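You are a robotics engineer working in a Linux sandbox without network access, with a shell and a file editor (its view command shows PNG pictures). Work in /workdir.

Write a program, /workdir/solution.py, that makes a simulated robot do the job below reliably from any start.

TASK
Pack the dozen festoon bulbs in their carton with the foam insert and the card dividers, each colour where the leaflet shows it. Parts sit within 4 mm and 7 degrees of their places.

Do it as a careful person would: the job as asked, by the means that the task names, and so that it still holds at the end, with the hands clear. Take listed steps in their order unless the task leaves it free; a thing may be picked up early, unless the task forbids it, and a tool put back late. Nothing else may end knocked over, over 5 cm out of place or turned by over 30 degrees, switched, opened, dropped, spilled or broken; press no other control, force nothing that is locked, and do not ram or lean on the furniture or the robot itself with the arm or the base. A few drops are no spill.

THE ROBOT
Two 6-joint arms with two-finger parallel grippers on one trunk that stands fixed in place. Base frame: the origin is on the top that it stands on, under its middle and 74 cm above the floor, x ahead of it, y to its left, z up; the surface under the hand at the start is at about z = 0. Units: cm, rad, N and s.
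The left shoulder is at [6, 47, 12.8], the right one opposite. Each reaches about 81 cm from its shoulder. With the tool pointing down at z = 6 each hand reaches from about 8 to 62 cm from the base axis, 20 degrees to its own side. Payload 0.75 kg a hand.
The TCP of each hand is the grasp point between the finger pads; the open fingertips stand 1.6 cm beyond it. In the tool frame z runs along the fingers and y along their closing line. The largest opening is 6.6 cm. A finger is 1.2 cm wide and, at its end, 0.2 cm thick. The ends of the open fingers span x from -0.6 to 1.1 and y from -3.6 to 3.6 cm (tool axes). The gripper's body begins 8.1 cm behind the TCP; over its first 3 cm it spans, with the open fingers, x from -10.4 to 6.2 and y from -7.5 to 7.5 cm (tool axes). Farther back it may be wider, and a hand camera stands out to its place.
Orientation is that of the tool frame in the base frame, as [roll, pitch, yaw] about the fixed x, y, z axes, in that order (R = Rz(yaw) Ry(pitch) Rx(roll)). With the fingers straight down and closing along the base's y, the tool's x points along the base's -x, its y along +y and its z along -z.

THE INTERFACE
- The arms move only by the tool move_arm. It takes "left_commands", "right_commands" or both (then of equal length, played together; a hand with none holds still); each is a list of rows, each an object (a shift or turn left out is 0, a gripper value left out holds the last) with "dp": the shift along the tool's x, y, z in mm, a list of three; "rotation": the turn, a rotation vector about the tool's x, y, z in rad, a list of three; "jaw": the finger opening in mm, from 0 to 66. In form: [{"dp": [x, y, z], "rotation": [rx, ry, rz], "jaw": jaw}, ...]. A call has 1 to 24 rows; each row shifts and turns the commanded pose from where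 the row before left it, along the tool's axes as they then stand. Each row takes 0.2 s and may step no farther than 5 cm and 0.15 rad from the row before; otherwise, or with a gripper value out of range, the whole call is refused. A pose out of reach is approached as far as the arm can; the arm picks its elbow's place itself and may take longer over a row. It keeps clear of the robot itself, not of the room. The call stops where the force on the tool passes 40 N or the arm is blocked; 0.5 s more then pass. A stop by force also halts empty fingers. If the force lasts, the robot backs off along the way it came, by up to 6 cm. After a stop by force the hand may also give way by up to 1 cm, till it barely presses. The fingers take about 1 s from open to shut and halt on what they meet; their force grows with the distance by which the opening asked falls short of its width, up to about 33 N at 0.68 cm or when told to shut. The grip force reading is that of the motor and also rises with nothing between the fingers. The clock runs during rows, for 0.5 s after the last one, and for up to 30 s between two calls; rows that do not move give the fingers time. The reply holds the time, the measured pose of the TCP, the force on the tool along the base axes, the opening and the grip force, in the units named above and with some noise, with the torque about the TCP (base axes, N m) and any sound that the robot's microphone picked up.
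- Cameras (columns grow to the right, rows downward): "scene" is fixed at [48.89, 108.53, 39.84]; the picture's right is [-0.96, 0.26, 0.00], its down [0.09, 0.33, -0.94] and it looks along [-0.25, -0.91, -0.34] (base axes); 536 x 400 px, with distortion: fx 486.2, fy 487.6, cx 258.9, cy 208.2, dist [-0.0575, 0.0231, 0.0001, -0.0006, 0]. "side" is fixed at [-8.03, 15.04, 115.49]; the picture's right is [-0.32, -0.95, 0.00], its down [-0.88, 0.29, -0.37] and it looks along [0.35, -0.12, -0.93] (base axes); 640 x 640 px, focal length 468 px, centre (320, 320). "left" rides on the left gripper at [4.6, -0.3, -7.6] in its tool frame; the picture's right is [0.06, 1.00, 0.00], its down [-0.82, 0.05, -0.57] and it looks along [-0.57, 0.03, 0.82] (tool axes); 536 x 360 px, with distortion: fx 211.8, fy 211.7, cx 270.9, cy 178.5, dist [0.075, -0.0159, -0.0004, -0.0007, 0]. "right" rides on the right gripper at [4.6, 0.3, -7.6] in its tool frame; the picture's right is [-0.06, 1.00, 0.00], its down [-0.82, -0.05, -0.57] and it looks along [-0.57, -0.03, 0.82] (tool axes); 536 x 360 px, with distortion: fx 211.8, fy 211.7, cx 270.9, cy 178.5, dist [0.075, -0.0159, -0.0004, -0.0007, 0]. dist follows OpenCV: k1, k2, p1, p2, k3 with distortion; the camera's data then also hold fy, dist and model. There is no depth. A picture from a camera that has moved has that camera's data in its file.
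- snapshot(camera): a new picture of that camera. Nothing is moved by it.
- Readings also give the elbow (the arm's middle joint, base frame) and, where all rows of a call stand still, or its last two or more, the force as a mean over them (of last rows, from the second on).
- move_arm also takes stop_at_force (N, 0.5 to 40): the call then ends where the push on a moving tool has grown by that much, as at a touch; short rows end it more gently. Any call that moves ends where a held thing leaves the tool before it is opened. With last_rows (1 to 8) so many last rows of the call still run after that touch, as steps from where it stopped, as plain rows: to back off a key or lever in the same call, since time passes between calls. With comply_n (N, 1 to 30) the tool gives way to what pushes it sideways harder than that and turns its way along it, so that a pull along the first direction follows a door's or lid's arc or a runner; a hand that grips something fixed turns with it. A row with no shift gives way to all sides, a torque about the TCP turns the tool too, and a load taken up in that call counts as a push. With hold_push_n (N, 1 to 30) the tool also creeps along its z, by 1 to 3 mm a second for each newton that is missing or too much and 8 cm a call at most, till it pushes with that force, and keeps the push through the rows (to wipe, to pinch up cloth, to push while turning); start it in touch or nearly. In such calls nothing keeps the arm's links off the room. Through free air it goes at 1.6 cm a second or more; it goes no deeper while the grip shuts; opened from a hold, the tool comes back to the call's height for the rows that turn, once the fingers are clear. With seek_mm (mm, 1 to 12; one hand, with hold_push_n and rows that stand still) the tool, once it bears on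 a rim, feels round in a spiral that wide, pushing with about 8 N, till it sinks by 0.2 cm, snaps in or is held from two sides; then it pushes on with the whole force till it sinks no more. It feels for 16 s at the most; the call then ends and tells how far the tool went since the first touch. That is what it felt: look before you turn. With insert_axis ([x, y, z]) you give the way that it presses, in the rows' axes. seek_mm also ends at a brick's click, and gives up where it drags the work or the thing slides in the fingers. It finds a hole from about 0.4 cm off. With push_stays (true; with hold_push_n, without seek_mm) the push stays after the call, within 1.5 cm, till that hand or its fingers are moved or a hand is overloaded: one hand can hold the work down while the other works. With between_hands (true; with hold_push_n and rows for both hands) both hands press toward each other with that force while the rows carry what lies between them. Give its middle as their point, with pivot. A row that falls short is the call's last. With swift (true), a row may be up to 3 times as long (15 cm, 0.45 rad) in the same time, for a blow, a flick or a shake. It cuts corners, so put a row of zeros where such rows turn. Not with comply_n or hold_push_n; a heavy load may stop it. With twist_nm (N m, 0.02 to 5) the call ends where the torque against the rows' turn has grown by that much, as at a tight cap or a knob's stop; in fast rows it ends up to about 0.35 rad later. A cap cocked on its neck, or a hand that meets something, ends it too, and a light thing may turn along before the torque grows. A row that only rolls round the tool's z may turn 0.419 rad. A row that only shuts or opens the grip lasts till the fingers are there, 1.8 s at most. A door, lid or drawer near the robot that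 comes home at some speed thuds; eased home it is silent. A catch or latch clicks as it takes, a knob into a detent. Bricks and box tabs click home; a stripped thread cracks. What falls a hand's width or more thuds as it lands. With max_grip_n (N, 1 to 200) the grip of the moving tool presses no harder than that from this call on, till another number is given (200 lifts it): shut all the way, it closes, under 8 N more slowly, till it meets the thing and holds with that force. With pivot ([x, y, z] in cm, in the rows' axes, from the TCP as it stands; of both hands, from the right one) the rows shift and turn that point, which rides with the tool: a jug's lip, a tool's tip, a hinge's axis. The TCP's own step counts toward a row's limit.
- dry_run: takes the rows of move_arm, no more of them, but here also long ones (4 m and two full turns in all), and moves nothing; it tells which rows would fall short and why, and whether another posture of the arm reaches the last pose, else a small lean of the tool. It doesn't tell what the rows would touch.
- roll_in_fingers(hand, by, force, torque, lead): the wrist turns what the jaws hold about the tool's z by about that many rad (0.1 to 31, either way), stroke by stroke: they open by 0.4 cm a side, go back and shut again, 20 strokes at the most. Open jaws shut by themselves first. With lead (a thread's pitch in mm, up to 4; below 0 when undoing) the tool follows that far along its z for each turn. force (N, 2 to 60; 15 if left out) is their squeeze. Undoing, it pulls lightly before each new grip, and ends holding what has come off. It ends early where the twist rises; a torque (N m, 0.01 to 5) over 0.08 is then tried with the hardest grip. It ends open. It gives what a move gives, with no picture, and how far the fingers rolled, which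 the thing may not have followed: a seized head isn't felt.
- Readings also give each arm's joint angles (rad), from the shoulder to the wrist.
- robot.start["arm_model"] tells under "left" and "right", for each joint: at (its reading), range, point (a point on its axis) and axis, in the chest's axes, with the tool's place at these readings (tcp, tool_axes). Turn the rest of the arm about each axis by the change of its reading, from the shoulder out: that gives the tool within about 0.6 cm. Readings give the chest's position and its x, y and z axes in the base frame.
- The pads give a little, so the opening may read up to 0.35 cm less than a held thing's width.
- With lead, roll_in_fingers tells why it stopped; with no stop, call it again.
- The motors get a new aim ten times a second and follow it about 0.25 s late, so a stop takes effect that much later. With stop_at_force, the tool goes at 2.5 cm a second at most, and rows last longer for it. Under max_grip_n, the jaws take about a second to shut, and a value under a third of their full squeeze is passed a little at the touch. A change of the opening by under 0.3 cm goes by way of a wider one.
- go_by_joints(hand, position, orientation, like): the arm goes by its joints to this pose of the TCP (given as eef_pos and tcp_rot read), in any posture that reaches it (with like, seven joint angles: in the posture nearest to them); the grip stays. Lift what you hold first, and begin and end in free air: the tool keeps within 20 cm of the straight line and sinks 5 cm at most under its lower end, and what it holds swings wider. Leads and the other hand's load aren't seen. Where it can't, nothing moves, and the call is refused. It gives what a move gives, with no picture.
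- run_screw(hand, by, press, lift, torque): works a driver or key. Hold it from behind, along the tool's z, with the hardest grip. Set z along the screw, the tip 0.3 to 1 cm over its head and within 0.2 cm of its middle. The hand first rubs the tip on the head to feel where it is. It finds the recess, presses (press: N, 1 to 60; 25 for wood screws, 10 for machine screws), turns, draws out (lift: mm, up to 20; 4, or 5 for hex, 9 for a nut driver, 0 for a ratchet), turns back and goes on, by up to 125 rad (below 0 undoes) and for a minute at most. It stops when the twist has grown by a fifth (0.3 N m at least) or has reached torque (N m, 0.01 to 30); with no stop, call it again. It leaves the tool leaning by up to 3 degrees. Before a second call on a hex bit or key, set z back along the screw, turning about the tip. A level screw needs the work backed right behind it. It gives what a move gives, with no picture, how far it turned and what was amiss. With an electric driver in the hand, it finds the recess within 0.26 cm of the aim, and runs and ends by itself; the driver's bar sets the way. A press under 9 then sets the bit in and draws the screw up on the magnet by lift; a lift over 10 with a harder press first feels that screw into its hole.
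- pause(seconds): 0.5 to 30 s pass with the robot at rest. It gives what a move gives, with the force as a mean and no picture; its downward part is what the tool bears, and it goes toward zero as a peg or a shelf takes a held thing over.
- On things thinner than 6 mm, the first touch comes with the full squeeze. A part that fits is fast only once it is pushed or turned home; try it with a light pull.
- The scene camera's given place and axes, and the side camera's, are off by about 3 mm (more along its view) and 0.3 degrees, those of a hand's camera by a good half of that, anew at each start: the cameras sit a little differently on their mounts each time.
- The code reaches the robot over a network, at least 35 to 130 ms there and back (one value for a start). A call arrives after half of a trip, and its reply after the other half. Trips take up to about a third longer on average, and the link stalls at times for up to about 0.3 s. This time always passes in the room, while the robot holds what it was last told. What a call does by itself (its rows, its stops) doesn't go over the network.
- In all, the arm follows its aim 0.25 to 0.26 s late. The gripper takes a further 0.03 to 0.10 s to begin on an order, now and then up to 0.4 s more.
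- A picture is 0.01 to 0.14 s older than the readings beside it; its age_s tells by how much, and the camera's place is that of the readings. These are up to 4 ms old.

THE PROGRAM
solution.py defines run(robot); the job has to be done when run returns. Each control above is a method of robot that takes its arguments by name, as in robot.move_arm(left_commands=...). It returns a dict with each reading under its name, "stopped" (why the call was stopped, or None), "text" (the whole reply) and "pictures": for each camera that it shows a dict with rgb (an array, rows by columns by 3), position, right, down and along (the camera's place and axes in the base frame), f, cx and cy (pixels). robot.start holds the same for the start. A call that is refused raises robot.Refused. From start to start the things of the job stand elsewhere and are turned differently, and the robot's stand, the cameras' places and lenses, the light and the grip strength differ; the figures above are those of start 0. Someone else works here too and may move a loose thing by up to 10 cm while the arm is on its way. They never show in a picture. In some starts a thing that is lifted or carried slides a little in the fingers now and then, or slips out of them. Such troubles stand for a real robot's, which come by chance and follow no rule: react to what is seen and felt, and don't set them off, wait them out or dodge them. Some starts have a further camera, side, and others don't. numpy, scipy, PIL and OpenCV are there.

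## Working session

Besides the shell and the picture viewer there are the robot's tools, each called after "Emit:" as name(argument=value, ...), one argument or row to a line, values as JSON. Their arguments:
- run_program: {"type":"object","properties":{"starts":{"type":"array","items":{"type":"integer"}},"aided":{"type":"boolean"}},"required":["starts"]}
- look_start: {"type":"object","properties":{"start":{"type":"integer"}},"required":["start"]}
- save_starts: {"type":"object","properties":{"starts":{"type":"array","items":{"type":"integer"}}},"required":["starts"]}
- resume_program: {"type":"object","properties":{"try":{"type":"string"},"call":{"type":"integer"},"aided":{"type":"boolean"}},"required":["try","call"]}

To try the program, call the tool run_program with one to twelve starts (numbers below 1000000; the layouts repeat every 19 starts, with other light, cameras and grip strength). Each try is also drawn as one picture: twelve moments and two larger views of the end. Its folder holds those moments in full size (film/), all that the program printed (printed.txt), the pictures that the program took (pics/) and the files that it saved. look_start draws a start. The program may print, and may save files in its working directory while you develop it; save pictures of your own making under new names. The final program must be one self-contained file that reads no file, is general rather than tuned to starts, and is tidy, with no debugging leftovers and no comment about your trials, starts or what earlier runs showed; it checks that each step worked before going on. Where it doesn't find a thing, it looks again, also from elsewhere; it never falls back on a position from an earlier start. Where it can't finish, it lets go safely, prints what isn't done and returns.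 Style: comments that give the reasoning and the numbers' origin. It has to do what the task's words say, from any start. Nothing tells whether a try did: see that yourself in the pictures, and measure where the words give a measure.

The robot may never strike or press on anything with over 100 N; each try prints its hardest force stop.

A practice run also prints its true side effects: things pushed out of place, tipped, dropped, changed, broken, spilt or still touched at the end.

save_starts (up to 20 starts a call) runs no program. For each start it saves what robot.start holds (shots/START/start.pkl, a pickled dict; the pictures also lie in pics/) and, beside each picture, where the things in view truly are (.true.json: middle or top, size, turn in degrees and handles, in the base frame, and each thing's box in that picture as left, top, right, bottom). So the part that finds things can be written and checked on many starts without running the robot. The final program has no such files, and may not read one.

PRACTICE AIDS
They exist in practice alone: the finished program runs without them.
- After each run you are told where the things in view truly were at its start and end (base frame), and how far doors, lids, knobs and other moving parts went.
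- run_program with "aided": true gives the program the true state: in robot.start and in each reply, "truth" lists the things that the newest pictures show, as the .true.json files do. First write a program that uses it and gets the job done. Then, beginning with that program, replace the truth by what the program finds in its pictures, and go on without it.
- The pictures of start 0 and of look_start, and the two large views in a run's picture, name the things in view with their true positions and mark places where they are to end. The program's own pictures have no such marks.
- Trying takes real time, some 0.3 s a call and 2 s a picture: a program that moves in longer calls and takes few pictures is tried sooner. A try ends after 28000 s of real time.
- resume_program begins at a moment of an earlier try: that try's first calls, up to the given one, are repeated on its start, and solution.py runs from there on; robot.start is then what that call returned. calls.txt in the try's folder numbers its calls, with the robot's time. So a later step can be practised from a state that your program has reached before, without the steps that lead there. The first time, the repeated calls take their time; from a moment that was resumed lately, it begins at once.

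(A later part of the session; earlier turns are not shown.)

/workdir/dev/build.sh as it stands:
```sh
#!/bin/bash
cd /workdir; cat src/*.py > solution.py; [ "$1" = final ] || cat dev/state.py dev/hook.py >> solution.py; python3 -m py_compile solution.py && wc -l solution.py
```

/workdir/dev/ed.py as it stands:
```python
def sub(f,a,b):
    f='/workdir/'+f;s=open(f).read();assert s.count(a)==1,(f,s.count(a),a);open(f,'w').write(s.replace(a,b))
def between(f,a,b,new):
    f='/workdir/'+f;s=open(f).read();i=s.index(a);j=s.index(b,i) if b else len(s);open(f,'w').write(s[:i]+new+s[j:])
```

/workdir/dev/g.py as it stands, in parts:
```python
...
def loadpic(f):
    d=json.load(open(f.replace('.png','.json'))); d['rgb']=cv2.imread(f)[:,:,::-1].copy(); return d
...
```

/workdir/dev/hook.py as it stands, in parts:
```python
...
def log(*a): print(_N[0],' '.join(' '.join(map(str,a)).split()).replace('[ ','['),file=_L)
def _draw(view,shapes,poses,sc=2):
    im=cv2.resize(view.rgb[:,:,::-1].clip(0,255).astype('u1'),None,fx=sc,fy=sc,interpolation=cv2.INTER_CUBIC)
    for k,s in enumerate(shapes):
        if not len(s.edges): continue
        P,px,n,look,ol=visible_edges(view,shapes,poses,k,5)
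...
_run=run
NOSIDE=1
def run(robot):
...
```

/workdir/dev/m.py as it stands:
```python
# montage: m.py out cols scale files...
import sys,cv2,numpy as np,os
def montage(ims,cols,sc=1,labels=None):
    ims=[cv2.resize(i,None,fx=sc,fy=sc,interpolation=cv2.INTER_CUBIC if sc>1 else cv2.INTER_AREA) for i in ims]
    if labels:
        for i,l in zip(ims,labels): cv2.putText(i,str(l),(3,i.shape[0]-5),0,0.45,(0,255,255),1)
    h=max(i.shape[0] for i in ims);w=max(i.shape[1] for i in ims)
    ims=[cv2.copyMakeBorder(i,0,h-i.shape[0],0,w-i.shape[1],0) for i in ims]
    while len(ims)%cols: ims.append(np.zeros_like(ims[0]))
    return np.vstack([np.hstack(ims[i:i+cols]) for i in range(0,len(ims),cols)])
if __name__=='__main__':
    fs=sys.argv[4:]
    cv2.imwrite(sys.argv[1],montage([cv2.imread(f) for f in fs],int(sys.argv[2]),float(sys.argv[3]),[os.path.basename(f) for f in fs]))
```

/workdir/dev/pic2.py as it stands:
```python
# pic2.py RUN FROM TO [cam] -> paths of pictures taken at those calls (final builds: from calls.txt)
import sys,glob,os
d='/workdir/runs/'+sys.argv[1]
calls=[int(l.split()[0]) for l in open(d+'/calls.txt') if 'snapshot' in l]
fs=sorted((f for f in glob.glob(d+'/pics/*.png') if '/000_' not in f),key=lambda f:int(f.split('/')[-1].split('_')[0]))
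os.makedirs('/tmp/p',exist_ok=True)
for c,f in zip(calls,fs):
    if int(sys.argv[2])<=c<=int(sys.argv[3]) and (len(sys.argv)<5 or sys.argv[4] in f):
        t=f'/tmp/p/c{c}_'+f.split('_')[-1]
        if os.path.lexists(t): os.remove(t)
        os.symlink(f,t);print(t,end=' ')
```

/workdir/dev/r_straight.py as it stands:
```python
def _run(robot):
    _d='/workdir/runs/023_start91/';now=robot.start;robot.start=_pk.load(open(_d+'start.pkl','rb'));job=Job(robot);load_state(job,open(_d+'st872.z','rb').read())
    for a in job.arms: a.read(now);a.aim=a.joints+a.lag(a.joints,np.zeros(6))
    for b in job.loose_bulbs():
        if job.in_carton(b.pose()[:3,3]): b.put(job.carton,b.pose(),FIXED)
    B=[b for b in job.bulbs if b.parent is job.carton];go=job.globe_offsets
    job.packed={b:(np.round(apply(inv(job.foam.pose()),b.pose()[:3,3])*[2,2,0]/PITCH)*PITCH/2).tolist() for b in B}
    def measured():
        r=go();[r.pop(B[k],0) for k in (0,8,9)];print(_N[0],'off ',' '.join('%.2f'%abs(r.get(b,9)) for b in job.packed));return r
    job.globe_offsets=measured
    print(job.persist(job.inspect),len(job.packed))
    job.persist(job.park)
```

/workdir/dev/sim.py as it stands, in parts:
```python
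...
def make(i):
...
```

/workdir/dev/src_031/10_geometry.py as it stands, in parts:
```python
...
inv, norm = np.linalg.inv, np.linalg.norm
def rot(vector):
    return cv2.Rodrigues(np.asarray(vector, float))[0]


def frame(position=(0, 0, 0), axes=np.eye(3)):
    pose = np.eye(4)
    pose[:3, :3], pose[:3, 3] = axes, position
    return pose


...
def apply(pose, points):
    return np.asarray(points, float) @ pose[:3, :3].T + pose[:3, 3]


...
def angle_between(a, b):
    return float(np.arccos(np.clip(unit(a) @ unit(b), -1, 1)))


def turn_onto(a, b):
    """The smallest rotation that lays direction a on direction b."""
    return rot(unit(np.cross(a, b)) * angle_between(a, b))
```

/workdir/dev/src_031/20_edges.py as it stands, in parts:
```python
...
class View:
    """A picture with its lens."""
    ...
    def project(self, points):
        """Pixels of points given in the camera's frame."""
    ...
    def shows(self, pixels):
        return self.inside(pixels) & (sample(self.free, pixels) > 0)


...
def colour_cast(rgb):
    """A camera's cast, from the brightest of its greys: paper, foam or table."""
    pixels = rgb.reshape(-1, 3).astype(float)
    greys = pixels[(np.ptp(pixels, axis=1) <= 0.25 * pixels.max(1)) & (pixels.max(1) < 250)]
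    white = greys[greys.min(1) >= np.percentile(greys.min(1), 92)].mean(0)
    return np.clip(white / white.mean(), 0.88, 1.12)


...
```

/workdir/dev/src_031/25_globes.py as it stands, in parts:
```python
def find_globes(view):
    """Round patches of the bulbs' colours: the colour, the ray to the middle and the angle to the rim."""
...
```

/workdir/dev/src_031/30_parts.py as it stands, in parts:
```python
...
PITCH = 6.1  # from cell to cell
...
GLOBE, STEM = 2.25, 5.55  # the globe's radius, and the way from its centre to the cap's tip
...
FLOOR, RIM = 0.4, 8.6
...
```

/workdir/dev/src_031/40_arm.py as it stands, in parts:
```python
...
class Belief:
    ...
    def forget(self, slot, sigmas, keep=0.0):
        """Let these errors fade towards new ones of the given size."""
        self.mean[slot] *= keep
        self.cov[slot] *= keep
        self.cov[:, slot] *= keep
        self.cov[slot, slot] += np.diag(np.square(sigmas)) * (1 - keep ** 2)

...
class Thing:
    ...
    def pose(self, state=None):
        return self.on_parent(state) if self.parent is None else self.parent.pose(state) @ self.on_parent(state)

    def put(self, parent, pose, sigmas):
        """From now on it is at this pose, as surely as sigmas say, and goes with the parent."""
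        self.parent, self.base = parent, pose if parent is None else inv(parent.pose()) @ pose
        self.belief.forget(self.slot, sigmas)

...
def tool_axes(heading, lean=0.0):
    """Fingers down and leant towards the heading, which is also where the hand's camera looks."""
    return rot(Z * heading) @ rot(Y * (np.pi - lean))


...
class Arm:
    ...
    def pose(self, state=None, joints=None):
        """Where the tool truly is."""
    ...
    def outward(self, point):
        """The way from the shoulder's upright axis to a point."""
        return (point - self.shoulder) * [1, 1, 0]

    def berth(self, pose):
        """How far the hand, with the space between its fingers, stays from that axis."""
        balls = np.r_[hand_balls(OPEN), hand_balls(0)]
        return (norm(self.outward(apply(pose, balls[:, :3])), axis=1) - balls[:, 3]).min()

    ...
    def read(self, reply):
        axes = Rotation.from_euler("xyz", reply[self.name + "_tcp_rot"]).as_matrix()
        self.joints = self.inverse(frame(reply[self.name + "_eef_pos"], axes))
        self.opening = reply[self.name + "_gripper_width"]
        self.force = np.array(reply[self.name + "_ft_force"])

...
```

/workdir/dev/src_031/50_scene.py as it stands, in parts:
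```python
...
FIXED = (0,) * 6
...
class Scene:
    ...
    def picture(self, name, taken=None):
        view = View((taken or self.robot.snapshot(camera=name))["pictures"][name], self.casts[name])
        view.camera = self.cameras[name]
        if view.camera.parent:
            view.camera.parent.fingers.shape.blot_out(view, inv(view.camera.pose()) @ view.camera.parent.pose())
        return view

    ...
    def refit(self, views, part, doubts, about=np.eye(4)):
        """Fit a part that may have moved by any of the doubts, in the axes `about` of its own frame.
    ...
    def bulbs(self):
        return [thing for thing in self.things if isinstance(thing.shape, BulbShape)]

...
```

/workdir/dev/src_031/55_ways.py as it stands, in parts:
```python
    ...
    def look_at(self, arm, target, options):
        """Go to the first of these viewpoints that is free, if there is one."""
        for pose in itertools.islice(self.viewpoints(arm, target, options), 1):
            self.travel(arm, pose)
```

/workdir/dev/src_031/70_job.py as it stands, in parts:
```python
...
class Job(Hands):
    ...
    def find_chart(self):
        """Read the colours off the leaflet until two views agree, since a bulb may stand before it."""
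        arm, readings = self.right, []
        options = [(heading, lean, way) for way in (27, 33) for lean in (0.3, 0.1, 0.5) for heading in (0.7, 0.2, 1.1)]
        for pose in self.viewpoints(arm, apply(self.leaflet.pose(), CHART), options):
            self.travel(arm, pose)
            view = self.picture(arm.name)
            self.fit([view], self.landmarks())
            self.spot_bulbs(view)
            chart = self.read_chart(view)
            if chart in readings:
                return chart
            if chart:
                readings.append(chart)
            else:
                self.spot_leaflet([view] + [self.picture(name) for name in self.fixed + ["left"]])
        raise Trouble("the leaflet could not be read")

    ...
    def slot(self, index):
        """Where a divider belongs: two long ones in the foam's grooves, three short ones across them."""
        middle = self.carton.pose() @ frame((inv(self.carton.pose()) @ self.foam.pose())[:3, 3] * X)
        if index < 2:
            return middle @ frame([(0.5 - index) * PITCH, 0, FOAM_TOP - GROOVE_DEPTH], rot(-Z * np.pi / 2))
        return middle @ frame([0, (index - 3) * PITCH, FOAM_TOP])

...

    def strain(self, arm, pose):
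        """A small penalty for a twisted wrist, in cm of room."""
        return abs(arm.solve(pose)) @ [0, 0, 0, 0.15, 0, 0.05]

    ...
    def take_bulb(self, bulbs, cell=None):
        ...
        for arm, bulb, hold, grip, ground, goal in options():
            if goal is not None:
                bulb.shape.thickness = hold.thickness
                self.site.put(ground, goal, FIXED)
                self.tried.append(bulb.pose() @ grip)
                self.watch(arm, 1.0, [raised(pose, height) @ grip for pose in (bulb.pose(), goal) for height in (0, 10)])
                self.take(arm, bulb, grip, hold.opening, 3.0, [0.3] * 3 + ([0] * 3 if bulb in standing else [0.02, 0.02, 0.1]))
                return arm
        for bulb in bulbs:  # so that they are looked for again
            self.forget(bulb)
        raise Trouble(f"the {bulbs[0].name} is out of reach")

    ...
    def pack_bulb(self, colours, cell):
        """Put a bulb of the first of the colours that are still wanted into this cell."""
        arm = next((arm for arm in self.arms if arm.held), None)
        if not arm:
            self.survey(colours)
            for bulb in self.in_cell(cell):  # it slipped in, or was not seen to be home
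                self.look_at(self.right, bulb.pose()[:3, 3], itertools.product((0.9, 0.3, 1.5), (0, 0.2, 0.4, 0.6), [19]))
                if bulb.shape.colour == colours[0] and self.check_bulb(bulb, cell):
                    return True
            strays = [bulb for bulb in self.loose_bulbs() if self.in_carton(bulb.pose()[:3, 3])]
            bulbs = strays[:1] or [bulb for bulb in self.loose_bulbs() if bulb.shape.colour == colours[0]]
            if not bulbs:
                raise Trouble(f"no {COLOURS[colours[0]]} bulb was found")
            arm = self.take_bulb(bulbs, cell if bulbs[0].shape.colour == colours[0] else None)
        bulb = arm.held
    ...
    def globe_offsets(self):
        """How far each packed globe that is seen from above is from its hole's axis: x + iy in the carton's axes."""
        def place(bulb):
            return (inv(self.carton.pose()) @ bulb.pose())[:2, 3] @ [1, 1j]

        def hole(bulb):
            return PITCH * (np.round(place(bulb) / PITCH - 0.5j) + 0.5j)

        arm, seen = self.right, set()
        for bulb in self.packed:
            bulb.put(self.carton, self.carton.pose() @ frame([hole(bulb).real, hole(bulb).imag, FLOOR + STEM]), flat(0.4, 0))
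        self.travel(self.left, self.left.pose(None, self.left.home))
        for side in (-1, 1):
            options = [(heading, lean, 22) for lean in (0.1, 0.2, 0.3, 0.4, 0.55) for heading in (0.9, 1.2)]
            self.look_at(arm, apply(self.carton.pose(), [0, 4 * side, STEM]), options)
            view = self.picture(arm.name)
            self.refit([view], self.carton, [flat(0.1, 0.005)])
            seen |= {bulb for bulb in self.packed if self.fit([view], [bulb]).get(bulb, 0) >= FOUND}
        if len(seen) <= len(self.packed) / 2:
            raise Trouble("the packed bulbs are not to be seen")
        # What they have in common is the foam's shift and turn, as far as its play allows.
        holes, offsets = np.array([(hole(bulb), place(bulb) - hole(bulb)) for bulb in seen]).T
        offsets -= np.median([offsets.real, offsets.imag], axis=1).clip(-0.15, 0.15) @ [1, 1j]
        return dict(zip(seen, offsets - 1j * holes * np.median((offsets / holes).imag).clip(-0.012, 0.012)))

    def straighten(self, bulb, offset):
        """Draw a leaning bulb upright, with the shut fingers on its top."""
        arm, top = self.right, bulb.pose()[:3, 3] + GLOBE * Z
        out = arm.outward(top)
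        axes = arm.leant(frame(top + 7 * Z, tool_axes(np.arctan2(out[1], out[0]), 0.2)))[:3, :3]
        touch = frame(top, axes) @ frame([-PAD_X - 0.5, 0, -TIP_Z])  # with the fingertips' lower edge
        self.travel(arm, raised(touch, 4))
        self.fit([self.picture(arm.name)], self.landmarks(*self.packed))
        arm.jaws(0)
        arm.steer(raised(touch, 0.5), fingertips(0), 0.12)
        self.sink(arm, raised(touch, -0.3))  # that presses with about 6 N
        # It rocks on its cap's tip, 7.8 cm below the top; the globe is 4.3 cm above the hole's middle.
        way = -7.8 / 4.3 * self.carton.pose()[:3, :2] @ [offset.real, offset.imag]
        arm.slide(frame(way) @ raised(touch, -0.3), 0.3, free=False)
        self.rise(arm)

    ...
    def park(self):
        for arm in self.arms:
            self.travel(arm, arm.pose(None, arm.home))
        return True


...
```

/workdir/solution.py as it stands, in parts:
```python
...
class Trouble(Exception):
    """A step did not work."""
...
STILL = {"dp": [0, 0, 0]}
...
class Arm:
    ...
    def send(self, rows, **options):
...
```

View /workdir/runs/031_start205/film.png

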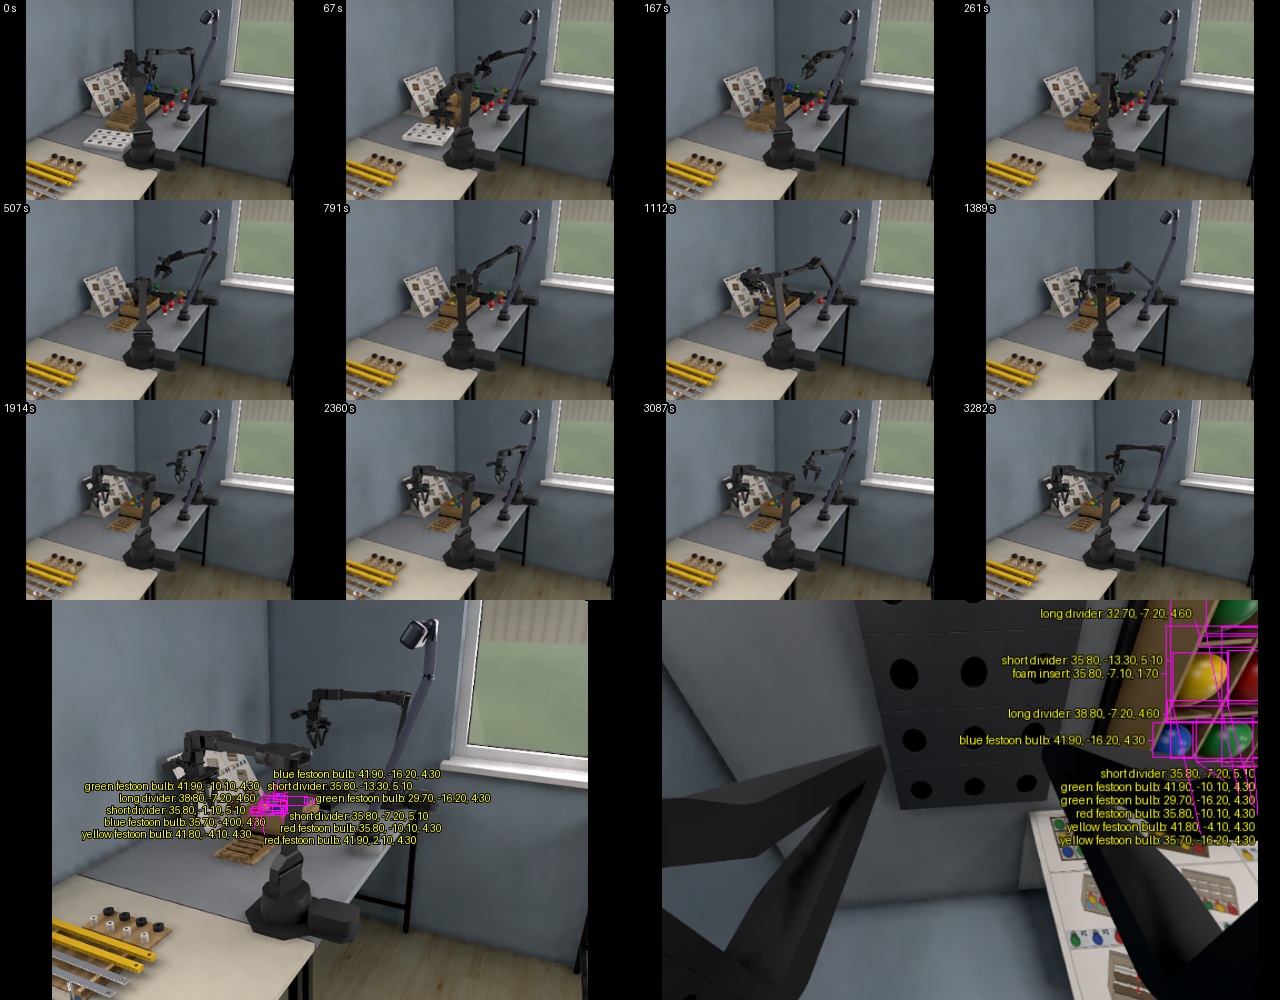

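```bash
cd /workdir; F=""; for s in 203 205 211; do n=$(awk '{printf "%s", substr($4,1,1)} END{print ""}' runs/031_start$s/calls.txt | python3 -c "s=input();print(s.rindex('ssmmmmss')+9)"); echo $s $n; F="$F $(python3 dev/pic2.py 031_start$s $n $((n+6)))"; done; echo $F; python3 dev/m.py /tmp/m.png 2 1.3 $F
```

```text
203 781
205 840
211 713
/tmp/p/c784_right.png /tmp/p/c786_right.png /tmp/p/c843_right.png /tmp/p/c845_right.png /tmp/p/c716_right.png /tmp/p/c718_right.png
```

View /tmp/m.png

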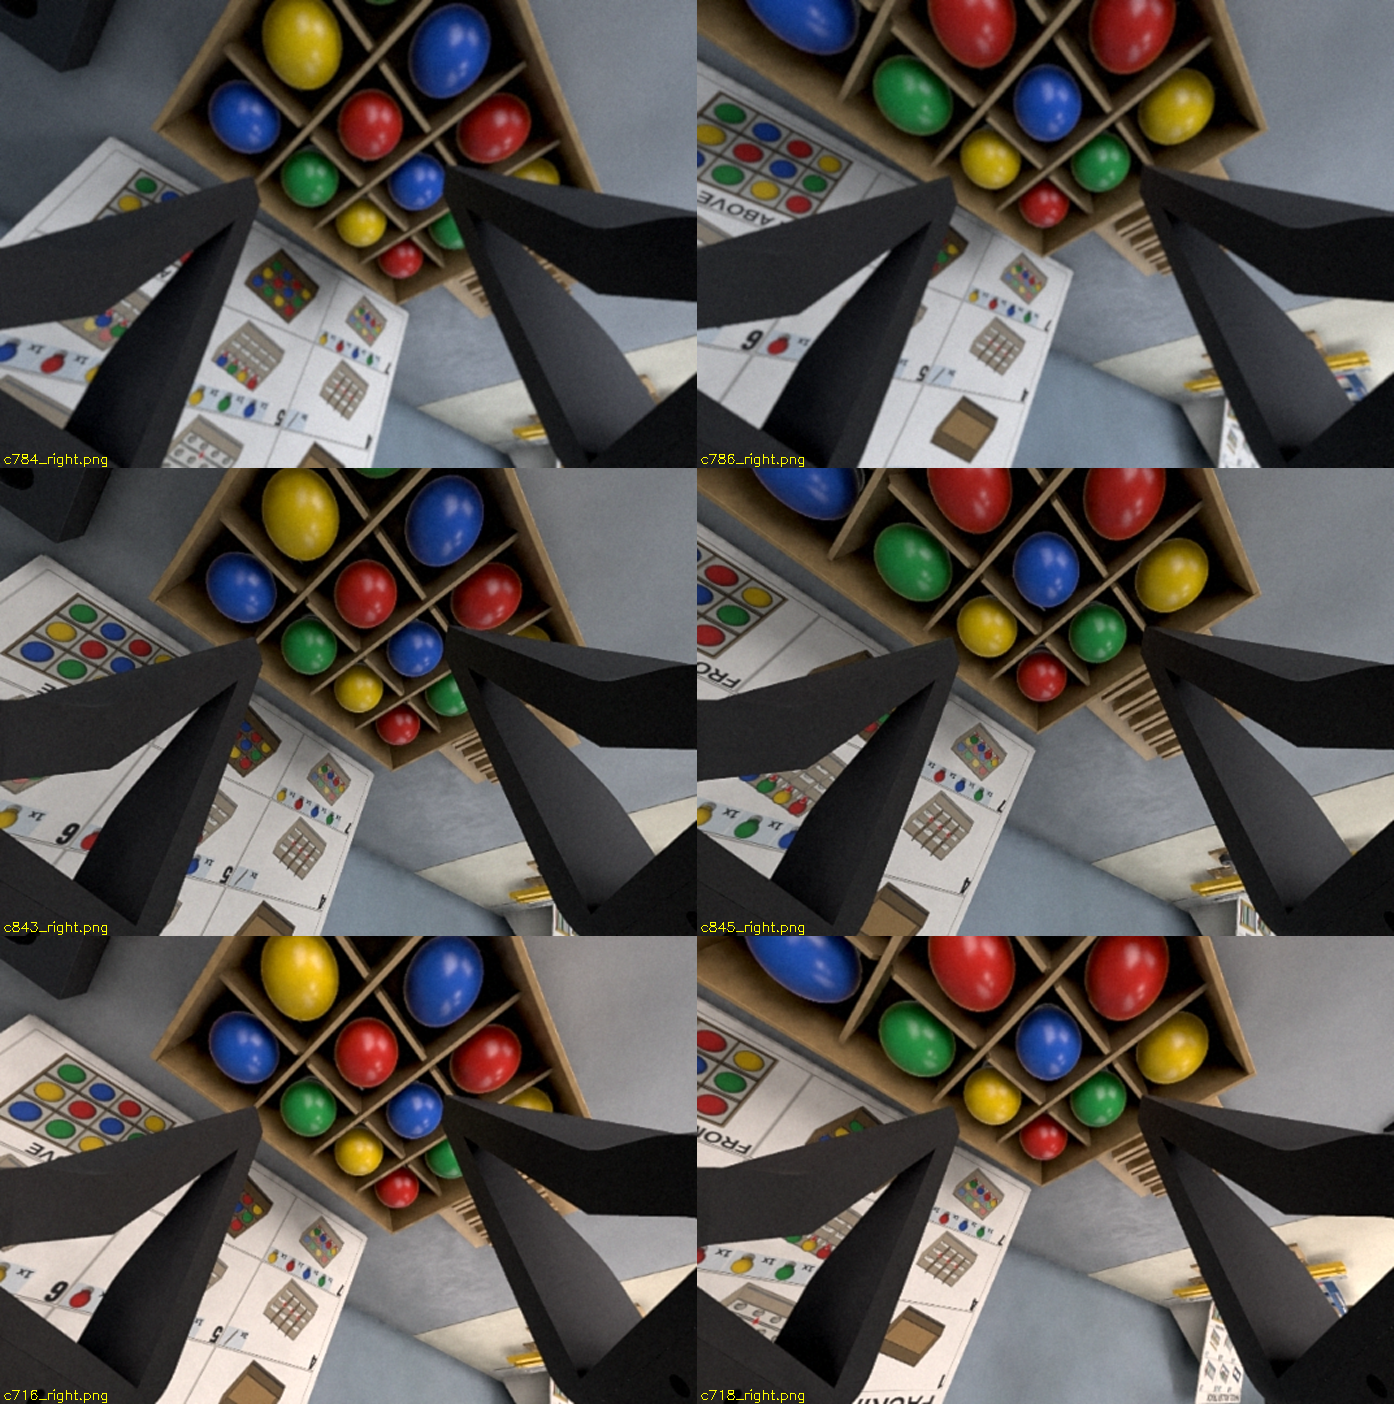

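```bash
cd /workdir; cat src/25_globes.py; F=$(python3 dev/pic2.py 031_start211 719 760); cat > dev/t50.py <<'E'
from lib1 import *
import os
fs=sys.argv[1:];ims=[]
for f in fs:
    p=loadpic(os.path.realpath(f));v=View(p,colour_cast(p['rgb']));im=p['rgb'][:,:,::-1].copy()
    for c,ray,ang in find_globes(v):
        px=v.project(ray[None])[0];way=GLOBE/np.sin(ang);P=apply(v.told,ray*way)
        if c==2:
            cv2.circle(im,tuple(px.astype(int).tolist()),int(ang*211),(255,0,255),1);print(f,P.round(1),'way %.1f'%way)
    ims.append(im)
cv2.imwrite('/tmp/m.png',montage(ims,4,.7,[os.path.basename(f) for f in fs]))
E
cd dev; python3 t50.py $F
```

```text
def find_globes(view):
    """Round patches of the bulbs' colours: the colour, the ray to the middle and the angle to the rim."""
    glass, rng, found = glassness(view.rgb), np.random.default_rng(0), []
    turn = np.arange(60) * 2.4  # a sunflower's seeds sample a disc evenly
    disc = np.sqrt(np.arange(60) / 70)[:, None] * np.c_[np.cos(turn), np.sin(turn)]
    for colour in range(len(COLOURS)):
        # Blur carries a hue out over a dark ground: the rim is where the colour has half its strength.
        strength = np.ptp(view.rgb, axis=2) * (glass[..., colour] > 0.5)
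        mask = np.uint8(strength > 0.45 * cv2.dilate(strength, np.ones((5, 5))))
        mask = cv2.morphologyEx(mask, cv2.MORPH_OPEN, np.ones((3, 3), np.uint8))
        outlines = cv2.findContours(mask, cv2.RETR_EXTERNAL, cv2.CHAIN_APPROX_NONE)[0]
        cv2.drawContours(mask, outlines, -1, 1, cv2.FILLED)  # over the white glints
        for outline in outlines:
            rays = view.rays(outline[:, 0])[view.shows(outline[:, 0])]
            while len(rays) > 25:
                # The rays that graze a ball form a cone, which any three of them define.
                a, b, c = rays[rng.integers(len(rays), size=(3, 400))]
                axes = unit(np.cross(b - a, c - a))
                axes *= np.sign((axes * a).sum(1))[:, None]
                angles = np.arccos((axes * a).sum(1).clip(0.7, 0.9995))
                off = np.arccos((axes @ rays.T).clip(-1, 1)) - angles[:, None]
                on_rim = abs(off) < 0.003 + 0.006 * angles[:, None]
                first = unit(np.cross(axes, a))
                across = np.stack([first, np.cross(axes, first)], 1)
                inside = view.project(axes[:, None] + np.tan(angles)[:, None, None] * (disc @ across))
                filled = sample(mask, inside).mean(1)
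                best = np.argmax(on_rim.sum(1) * filled * (filled > 0.55))
                around = across[best] @ rays[on_rim[best]].T
                if filled[best] <= 0.55 or len(set(np.arctan2(*around) // (np.pi / 12))) < 11:  # of 24 sectors
                    break
                axis = np.linalg.lstsq(rays[on_rim[best]], np.ones(on_rim[best].sum()), rcond=None)[0]
                found.append((colour, unit(axis), np.arccos(min(1 / norm(axis), 0.9999)) + 0.0015))  # to the pixels' rim
                rays = rays[off[best] > 0.012]
    return found
/tmp/p/c720_right.png [35.9 12.3  4.4] way 25.3
/tmp/p/c720_right.png [42.7 -0.7  4.6] way 23.8
/tmp/p/c723_right.png [42.   6.8  3. ] way 59.0
/tmp/p/c728_right.png [50.3  2.6 -0.2] way 55.0
/tmp/p/c728_right.png [49.3 25.6 -6.2] way 68.4
/tmp/p/c728_right.png [32.2 -5.9  2.8] way 37.6
/tmp/p/c730_right.png [49.4  2.3  0.4] way 54.2
/tmp/p/c730_right.png [50.2 27.2 -6.6] way 70.4
/tmp/p/c730_right.png [32. -6.  3.] way 37.6
/tmp/p/c732_right.png [51.1  3.  -0.8] way 56.5
/tmp/p/c732_right.png [48.6 24.9 -5.9] way 67.8
/tmp/p/c732_right.png [41.  -3.1 -5.8] way 50.5
/tmp/p/c734_right.png [50.5  2.8 -0.4] way 55.8
/tmp/p/c734_right.png [51.5 28.5 -7.8] way 72.8
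/tmp/p/c734_right.png [32.7 -5.7  2.2] way 38.8
/tmp/p/c736_right.png [48.3  2.   1.1] way 53.0
/tmp/p/c736_right.png [48.2 24.6 -5.5] way 67.3
/tmp/p/c736_right.png [32.3 -5.8  2.7] way 38.3
/tmp/p/c738_right.png [50.5  2.8 -0.4] way 55.8
/tmp/p/c738_right.png [48.  24.1 -5.3] way 66.8
/tmp/p/c738_right.png [31.7 -6.1  3.3] way 37.4
/tmp/p/c746_right.png [55.7  6.1 -6.6] way 58.1
/tmp/p/c746_right.png [ 41.3  -1.4 -15.1] way 53.6
/tmp/p/c746_right.png [ 46.3   1.2 -19.6] way 60.4
/tmp/p/c757_right.png [30.5 -7.1  4.7] way 31.3
/tmp/p/c760_right.png [36.2 13.6  4. ] way 31.9
/tmp/p/c760_right.png [42.6 -0.2  4.8] way 26.1
/tmp/p/c760_right.png [29.5 -6.8  4.8] way 19.5
```

View /tmp/m.png

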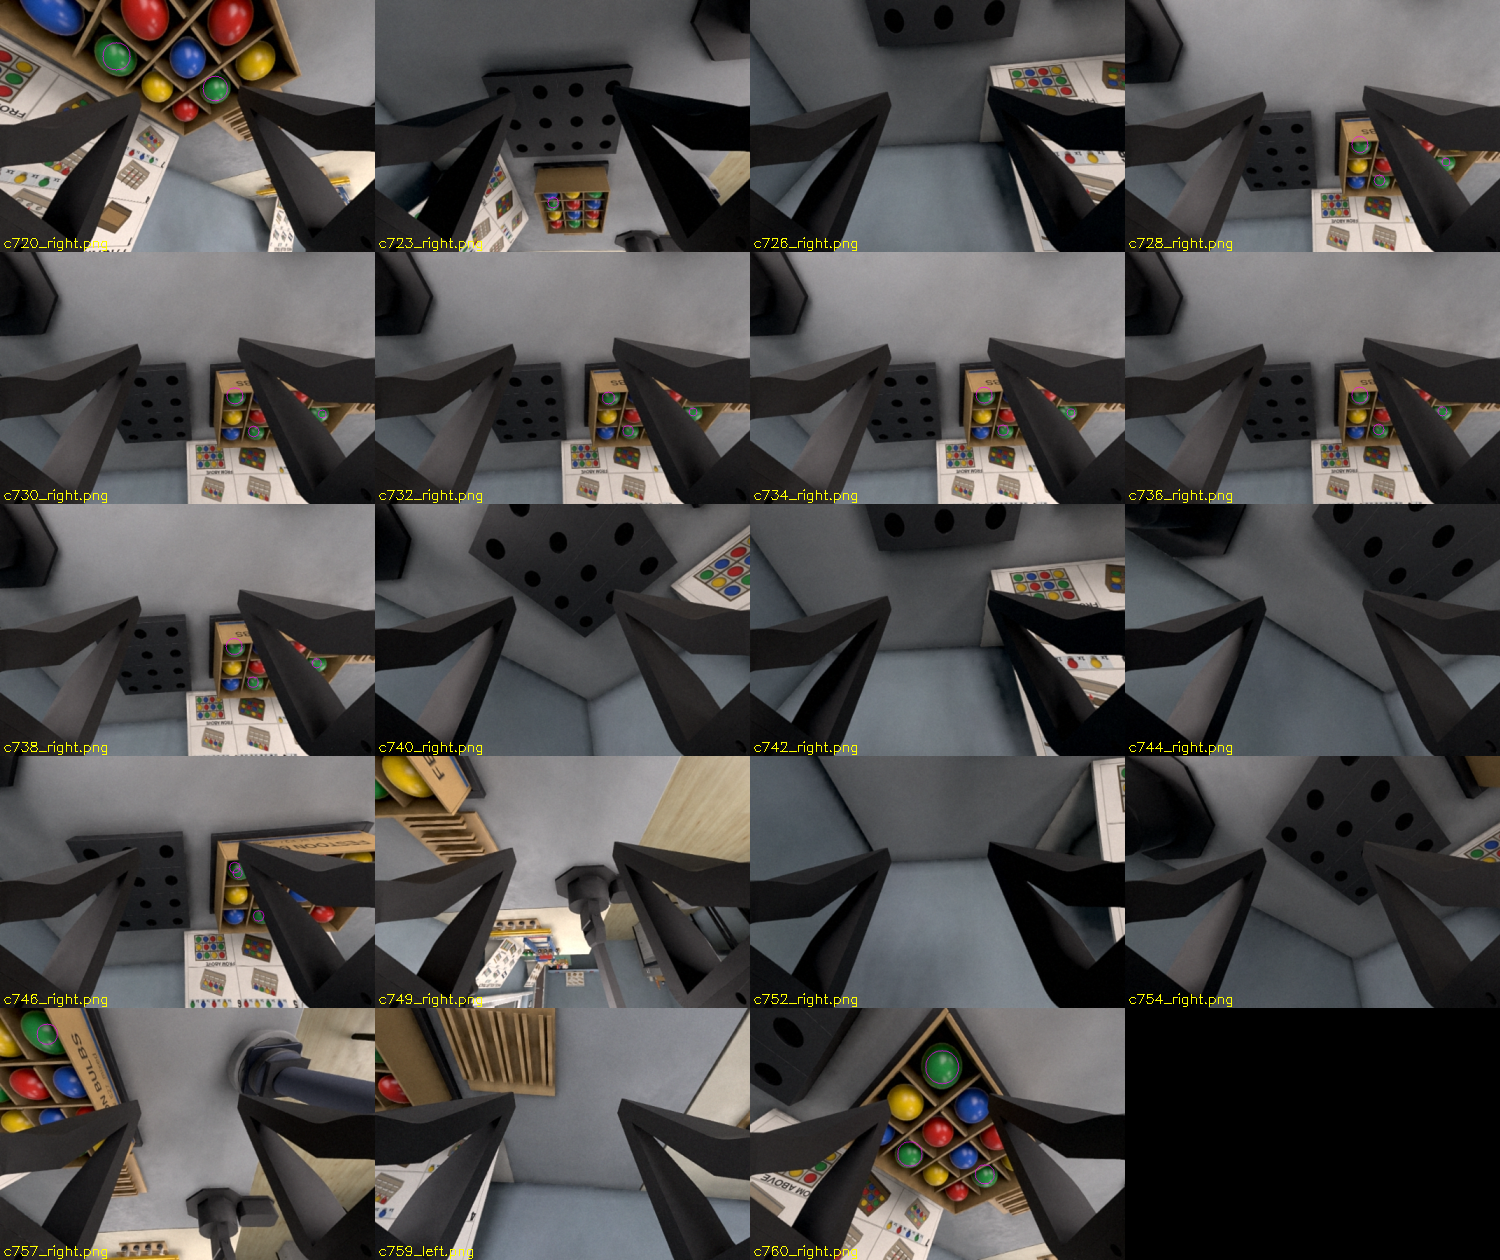

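```bash
cd /workdir; python3 - <<'E'
exec(open('dev/ed.py').read())
f='src/70_job.py'
sub(f,'''    def strain(self''','''    def look_down_on(self, point):
        arm = self.right
        headings = np.angle(arm.outward(point) @ [1, 1j, 0]) + np.array([0, -0.3, 0.3])
        self.look_at(arm, point, [(heading, lean, 21) for lean in (0.05, 0.2, 0.35, 0.5, -0.2) for heading in headings])

    def strain(self''')
sub(f,'''        for bulb in bulbs:  # so that they are looked for again
''','''        # From afar it may have been seen a few centimetres off, so the search starts anew from close by.
        self.look_down_on(bulbs[0].pose()[:3, 3])
        for bulb in bulbs:
''')
sub(f,'''self.look_at(self.right, bulb.pose()[:3, 3], itertools.product((0.9, 0.3, 1.5), (0, 0.2, 0.4, 0.6), [19]))''','''self.look_down_on(bulb.pose()[:3, 3])''')
between(f,'''        for side in (-1, 1):
            options = [(heading, lean, 22)''','''            view = self.picture(arm.name)
            self.refit([view], self.carton''','''        for x, y in ((-3, -7), (0, 3)):  # together these views show all twelve cells
            self.look_down_on(apply(self.carton.pose(), [x, y, STEM]))
''')
E
grep -n "arctan2(out\[1\], out\[0\])\|def outward" src/*.py
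cat > dev/t49.py <<'E'
from sim import *
for i in range(19):
    R,J=make(i)
    for b in J.bulbs: J.forget(b)
    J.foam.put(J.carton,J.carton.pose()@frame(FLOOR*Z,rot(Z*np.pi/2)),FIXED)
    for k,c in enumerate(J.cards): c.put(J.carton,J.slot(k),FIXED)
    P=apply(J.carton.pose(),np.array([[r*PITCH,c*PITCH,FLOOR+STEM] for r in(1,0,-1) for c in(1.5,.5,-.5,-1.5)]))
    J.park();v=J.picture('right');out=[];L=[]
    for x,y in ((-3,-7),(0,3)):
        J.look_down_on(apply(J.carton.pose(),[x,y,STEM]));C=apply(inv(J.right.camera.pose()),P);a=np.arange(20)*np.pi/10
        out.append([v.shows(v.project(c+GLOBE*np.c_[np.cos(a),np.sin(a),0*a]@turn_onto(Z,c).T)).mean() for c in C]);L.append(angle_between(J.right.pose()[:3,2],-Z))
    print(i,np.round(L,2),np.max(out,0))
E
cd dev;OMP_NUM_THREADS=1 python3 t49.py; cat ../runs/024_start100/printed.txt; grep -l "not between" ../runs/*/printed.txt | xargs grep -c "not between"
```

```text
src/40_arm.py:182:    def outward(self, point):
src/70_job.py:281:        for heading, (lean, roll) in itertools.product(np.arctan2(out[1], out[0]) + np.arange(24) * np.pi / 12, tilts):
src/70_job.py:482:        axes = arm.leant(frame(top + 7 * Z, tool_axes(np.arctan2(out[1], out[0]), 0.2)))[:3, :3]
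0 [0.05 0.2 ] [1.  1.  1.  0.7 1.  1.  1.  1.  0.6 1.  0.9 0.9]
1 [0.05 0.35] [1.  1.  1.  0.7 1.  1.  1.  1.  0.8 1.  0.9 0.8]
2 [0.05 0.35] [1.   1.   1.   0.6  1.   1.   1.   1.   0.7  1.   0.95 0.85]
3 [0.05 0.2 ] [1.   1.   1.   0.65 1.   1.   1.   1.   0.8  1.   0.95 1.  ]
4 [0.05 0.2 ] [1.   1.   1.   0.65 0.95 1.   1.   1.   0.75 0.9  0.9  0.85]
5 [0.05 0.2 ] [1.  1.  1.  0.6 1.  1.  1.  1.  0.7 1.  0.9 1. ]
6 [0.05 0.35] [1.   1.   1.   0.6  1.   1.   1.   1.   0.7  1.   0.95 1.  ]
7 [0.05 0.2 ] [1.   1.   1.   0.65 1.   1.   1.   1.   0.8  1.   0.9  0.9 ]
8 [0.05 0.05] [1.   1.   1.   0.55 1.   1.   1.   1.   0.8  0.8  0.95 0.85]
9 [0.05 0.2 ] [1.   1.   1.   0.65 1.   1.   1.   1.   0.8  1.   1.   0.9 ]
10 [0.05 0.2 ] [1.   1.   1.   0.7  1.   1.   1.   1.   0.8  0.9  1.   0.85]
11 [0.05 0.2 ] [1.   1.   1.   0.7  1.   1.   1.   1.   0.65 1.   0.95 1.  ]
12 [0.05 0.2 ] [1.   1.   1.   0.65 1.   1.   1.   1.   0.65 1.   0.9  1.  ]
13 [0.05 0.2 ] [1.   1.   1.   0.65 1.   1.   1.   1.   0.75 1.   0.9  0.85]
14 [0.05 0.2 ] [1.   1.   1.   0.65 1.   1.   1.   1.   0.75 0.9  0.9  0.85]
15 [0.05 0.05] [1.   1.   1.   0.65 0.85 1.   1.   1.   0.75 0.9  0.9  1.  ]
16 [0.05 0.2 ] [1.   1.   1.   0.65 1.   1.   1.   1.   0.75 1.   0.9  1.  ]
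17 [0.05 0.2 ] [1.   1.   1.   0.6  1.   1.   1.   1.   0.7  1.   0.95 0.85]
18 [0.05 0.2 ] [1.   1.   1.   0.65 1.   1.   1.   1.   0.8  1.   0.95 0.85]
Trying again: the yellow bulb did not enter its hole.
Trying again: the right arm was stopped: stopped in row 7 (right hand): the held thing left the tool; the commanded pose is now the measured one.
Trying again: there is no room to grip the red bulb.
The carton is packed.
../runs/014_start20/printed.txt:12
../runs/014_start27/printed.txt:2
../runs/014_start32/printed.txt:1
```

```bash
cd /workdir; python3 - <<'E'
exec(open('dev/ed.py').read())
f='src/70_job.py'
sub(f,'''((-3, -7), (0, 3)):  # together these views show all twelve cells''','''itertools.product((-3.5, 3), (-6.5, 6)):  # each view shows at least the four cells round its aim''')
sub(f,'''        arm = self.right
        headings = np.angle(arm.outward(point) @ [1, 1j, 0]) + np.array([0, -0.3, 0.3])
        self.look_at(arm, point, [''','''        headings = self.right.bearing(point) + np.array([0, -0.3, 0.3])
        self.look_at(self.right, point, [''')
sub(f,"itertools.product(np.arctan2(out[1], out[0]) + np.arange(24)","itertools.product(arm.bearing(place[:3, 3]) + np.arange(24)")
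sub(f,"""        out = arm.outward(top)
""","")
sub(f,"tool_axes(np.arctan2(out[1], out[0]), 0.2)","tool_axes(arm.bearing(top), 0.2)")
sub('src/40_arm.py','''    def berth(self''','''    def bearing(self, point):
        x, y, _ = self.outward(point)
        return np.arctan2(y, x)

    def berth(self''')
E
sed -i 's/in ((-3,-7),(0,3)):/in itertools.product((-3.5, 3), (-6.5, 6)):/' dev/t49.py; cd dev;OMP_NUM_THREADS=1 python3 t49.py | sed -n '1p;2p;4p;9p;16p'; grep -c "left the tool" ../runs/*/printed.txt | grep -v ":0"; cat ../runs/0{20,23,24,31}_*/printed.txt | grep -v "^calls" | sed 's/red\|green\|blue\|yellow/X/' | cut -c1-90 | sort | uniq -c | sort -rn
```

```text
0 [0.05 0.2  0.05 0.35] [1.   1.   1.   1.   1.   1.   1.   1.   1.   0.85 1.   0.85]
1 [0.05 0.35 0.05 0.35] [1.   1.   1.   1.   1.   1.   1.   1.   1.   1.   0.95 0.75]
3 [0.05 0.2  0.05 0.35] [1.   1.   1.   1.   1.   1.   1.   1.   1.   1.   1.   0.95]
8 [0.05 0.05 0.05 0.2 ] [1.   1.   1.   1.   1.   1.   1.   1.   1.   1.   1.   0.85]
15 [0.05 0.05 0.05 0.2 ] [1.   1.   1.   1.   1.   1.   1.   1.   1.   1.   0.95 1.  ]
../runs/019_start33/printed.txt:1
../runs/019_start43/printed.txt:1
../runs/024_start100/printed.txt:1
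     78 Trying again: the X bulb is out of reach.
     44 The carton is packed.
     23 Trying again: the X bulb is not where it was.
     12 Trying again: the X bulb did not enter its hole.
     10 Trying again: the short divider was not found.
      8 Trying again: there is no room to grip the X bulb.
      6 Trying again: the fingers did not get round the short divider.
      5 Trying again: the short divider did not enter its slot.
      3 Trying again: the short divider caught on the carton's rim.
      3 Trying again: no X bulb was found.
      2 Trying again: the short divider is not home.
      1 Trying again: the right arm was stopped: stopped in row 7 (right hand): the held thing lef
      1 Trying again: the right arm was stopped: stopped in row 10 (right hand): the force on the 
      1 Trying again: the right arm came too close to the robot.
      1 Trying again: the long divider did not enter its slot.
      1 Trying again: the foam insert is not where it was.
      1 Trying again: the fingers did not get round the X bulb.
      1 Not packed: a short divider, a short divider, a short divider, a X bulb, a yellow bulb, a 
      1 Not packed: a short divider, a short divider, a X bulb, a yellow bulb, a green bulb, a blu
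      1 Not packed: a X bulb, a blue bulb.
      1 Not all bulbs are seen to stand upright in their cells.
```

```bash
cd /workdir; for r in 019_start33 019_start43; do grep -n -B14 "left the tool" runs/$r/log.txt | head -15 | grep -v FIT | cut -c1-150; echo; done; grep -c SLID runs/0{20,23}_*/log.txt | grep -v ":0" | tr '\n' ' '; grep SLID runs/023_*/log.txt | awk '{print $3,$4}' | sort | uniq -c
```

```text
909-521 TROUBLE in pack_bulb there is no place to put down the green bulb
910-521 > recover t=1264
911-521 > rise left t=1264
912-522 > rise right t=1267
913-522 > pack_bulb t=1267
914-522 > set_down right t=1267
915-522 TROUBLE in set_down there is no place to put down the green bulb
916-522 TROUBLE in pack_bulb there is no place to put down the green bulb
917-522 > recover t=1270
918-522 > rise left t=1270
919-523 > rise right t=1274
920-523 > travel left t=1274
921-524 mv left 22 dq [-2.91 -0.87 -10.19 13.02 1.75 -4.7 ] dp [0.2 0.13 0.33] F [-5.6 1.2 -4.6] w 6.54
922-524 > travel right t=1281
923:525 !! stopped in row 13 (right hand): the held thing left the tool; the commanded pose is now the measured one ['stopped in row 13 (right hand): 

43-17 mv left 6 dq [1.83 3.24 -5.46 3.91 1.55 1.03] dp [0.16 0.1 0.06] F [1.3 0.1 2.9] w 6.6
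45-19 mv left 9 dq [7.28 -1.74 1.56 -0.43 -1.5 3.25] dp [0.03 0.21 0.01] F [-0.6 0.1 4. ] w 6.6
46-20 mv left 1 dq [-0.17 -0.31 -0.17 8.83 0.45 -8.47] dp [0.02 0.13 0.01] F [0.4 0.2 -1.5] w 6.6
47-20 steer 2 miss [0.02 0.15 0.02] max 0.15 F [0.4 0.2 -1.5]
48-21 jaw [(5.51, 0.1)]
50-23 mv left 2 dq [0.57 -0.96 4.15 3.37 -6.4 -5.12] dp [-0.01 0.07 -0.07] F [1.9 -0.5 3.1] w 5.51
51-23 steer 1 miss [-0.01 0.07 -0.07] max 0.10 F [1.9 -0.5 3.1]
53-24 steer 0 miss [-0.03 0.04 -0.06] max 0.08 F [1.9 -0.5 3.1]
54-25 jaw [(3.43, 18.0)]
56-26 > rise left t=101
57:27 !! stopped in row 8 (left hand): the held thing left the tool; the commanded pose is now the measured one ['stopped in row 8 (left hand): the he

runs/020_start38/log.txt:1 runs/020_start49/log.txt:3 runs/020_start50/log.txt:1 runs/020_start52/log.txt:1 runs/020_start53/log.txt:4 runs/020_start54/log.txt:2 runs/020_start55/log.txt:2 runs/020_start56/log.txt:2 runs/020_start59/log.txt:4 runs/020_start62/log.txt:2 runs/020_start70/log.txt:3 runs/023_start80/log.txt:1 runs/023_start83/log.txt:1 runs/023_start86/log.txt:2 runs/023_start87/log.txt:4 runs/023_start91/log.txt:4 runs/023_start93/log.txt:3       2 blue bulb
      1 green bulb
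      1 long divider
      3 red bulb
      3 short divider
      5 yellow bulb
```

```bash
cd /workdir; sed -i 's/for k in (0,8,9)/for k in (4,7)/' dev/r_straight.py; dev/build.sh; cat dev/r_straight.py >> solution.py
```

```text
2158 solution.py
```

Emit:
resume_program(
  try="023_start91",
  call=873,
  aided=true,
)

```text
start 91: the program ran to its end; ended at 1634 s after 70 calls; force stops 0; side effects: none; picture: runs/032_start91/film.png
truly, at the start (base frame, cm): foam insert middle [31.8, 40.2, 1.3], turned 10.0 degrees; long divider middle [36.0, 14.6, 3.5], turned 0.0 degrees; long divider middle [36.0, 11.0, 3.5], turned 0.0 degrees; short divider middle [36.0, 25.4, 3.0], turned 0.0 degrees; short divider middle [36.0, 21.8, 3.0], turned 0.0 degrees; short divider middle [36.0, 18.2, 3.0], turned 0.0 degrees; red festoon bulb middle [12.8, -38.5, 4.3], turned -87.0 degrees; yellow festoon bulb middle [16.0, -50.6, 4.2], turned 115.0 degrees; green festoon bulb middle [43.8, -52.7, 3.9], turned 19.0 degrees; blue festoon bulb middle [47.7, -44.2, 4.3], turned -129.0 degrees; green festoon bulb middle [24.9, -52.5, 3.9], turned 180.0 degrees; blue festoon bulb middle [51.3, -54.3, 3.9], turned -37.0 degrees; red festoon bulb middle [16.1, -18.8, 3.9], turned 169.0 degrees; yellow festoon bulb middle [65.9, -37.4, 3.9], turned -175.0 degrees; yellow festoon bulb middle [49.9, -21.5, 3.9], turned -118.0 degrees; red festoon bulb middle [16.9, -8.4, 3.9], turned -56.0 degrees
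truly, at the end (base frame, cm): foam insert middle [36.0, -7.2, 1.7], turned -90.0 degrees; long divider middle [33.0, -7.2, 4.6], turned -90.0 degrees; long divider middle [39.1, -7.2, 4.6], turned -90.0 degrees; short divider middle [36.1, -1.1, 5.1], turned 0.0 degrees; short divider middle [36.1, -7.3, 5.1], turned 0.0 degrees; short divider middle [36.1, -13.4, 5.1], turned 0.0 degrees; red festoon bulb middle [30.0, -4.1, 4.3], turned -17.0 degrees; yellow festoon bulb middle [30.1, 2.0, 4.3], turned -171.0 degrees; green festoon bulb middle [42.0, -10.2, 4.3], turned 75.0 degrees; blue festoon bulb middle [35.9, -4.1, 4.3], turned -88.0 degrees; green festoon bulb middle [29.8, -16.3, 4.3], turned 124.0 degrees; blue festoon bulb middle [42.0, -16.4, 4.3], turned -74.0 degrees; red festoon bulb middle [36.1, -10.2, 4.3], turned 145.0 degrees; yellow festoon bulb middle [42.1, -4.2, 4.3], turned -142.0 degrees; yellow festoon bulb middle [35.9, -16.3, 4.3], turned 91.0 degrees; red festoon bulb middle [42.2, 1.9, 4.3], turned -83.0 degrees
10 off  0.05 0.06 0.51 0.15 9.00 0.04 0.05 9.00 0.11 0.05 0.09 0.07
24 off  0.06 0.06 0.50 0.17 0.04 0.04 9.00 0.11 0.06 0.09 0.07 0.10
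Trying again: the green bulb is out of reach.
47 off  0.06 0.06 0.50 0.17 0.05 0.04 0.11 0.06 0.09 0.08 0.11 0.14
68 off  0.02 0.17 0.13 0.15 0.08 0.07 0.16 0.04 0.04 0.02 0.06 0.20
True 12
calls 70 real 192 s
```

```bash
cd /workdir; cat > dev/inject.py <<'E'
# test only: let go of what is held at random moments
_rng=np.random.default_rng();_fo2=Arm.follow;_DROPS=[0]
def _fo3(self,path,*a,**k):
    if self.held and not self.other.held and KIND in self.held.name and _DROPS[0]<MAXD and _rng.random()<PROB*len(path):
        _DROPS[0]+=1;_fo2(self,path[:_rng.integers(len(path))+1],*a,**k);J=_LAST['job']
        print(_N[0],'TESTDROP',self.held.name,(inv(J.bench.pose())@self.held.pose())[:3,3].round(1));log('TESTDROP')
        self.send([{'jaw':10*self.opening+5}]+[STILL]*3);self.send([{'jaw':0}]);raise Trouble('test drop')
    _fo2(self,path,*a,**k)
Arm.follow=_fo3
E
dev/build.sh; cat dev/inject.py >> solution.py; echo "KIND,MAXD,PROB='bulb',2,.005" >> solution.py; sed -i 's/^NOSIDE=1/NOSIDE=0/' solution.py
```

```text
2158 solution.py
```

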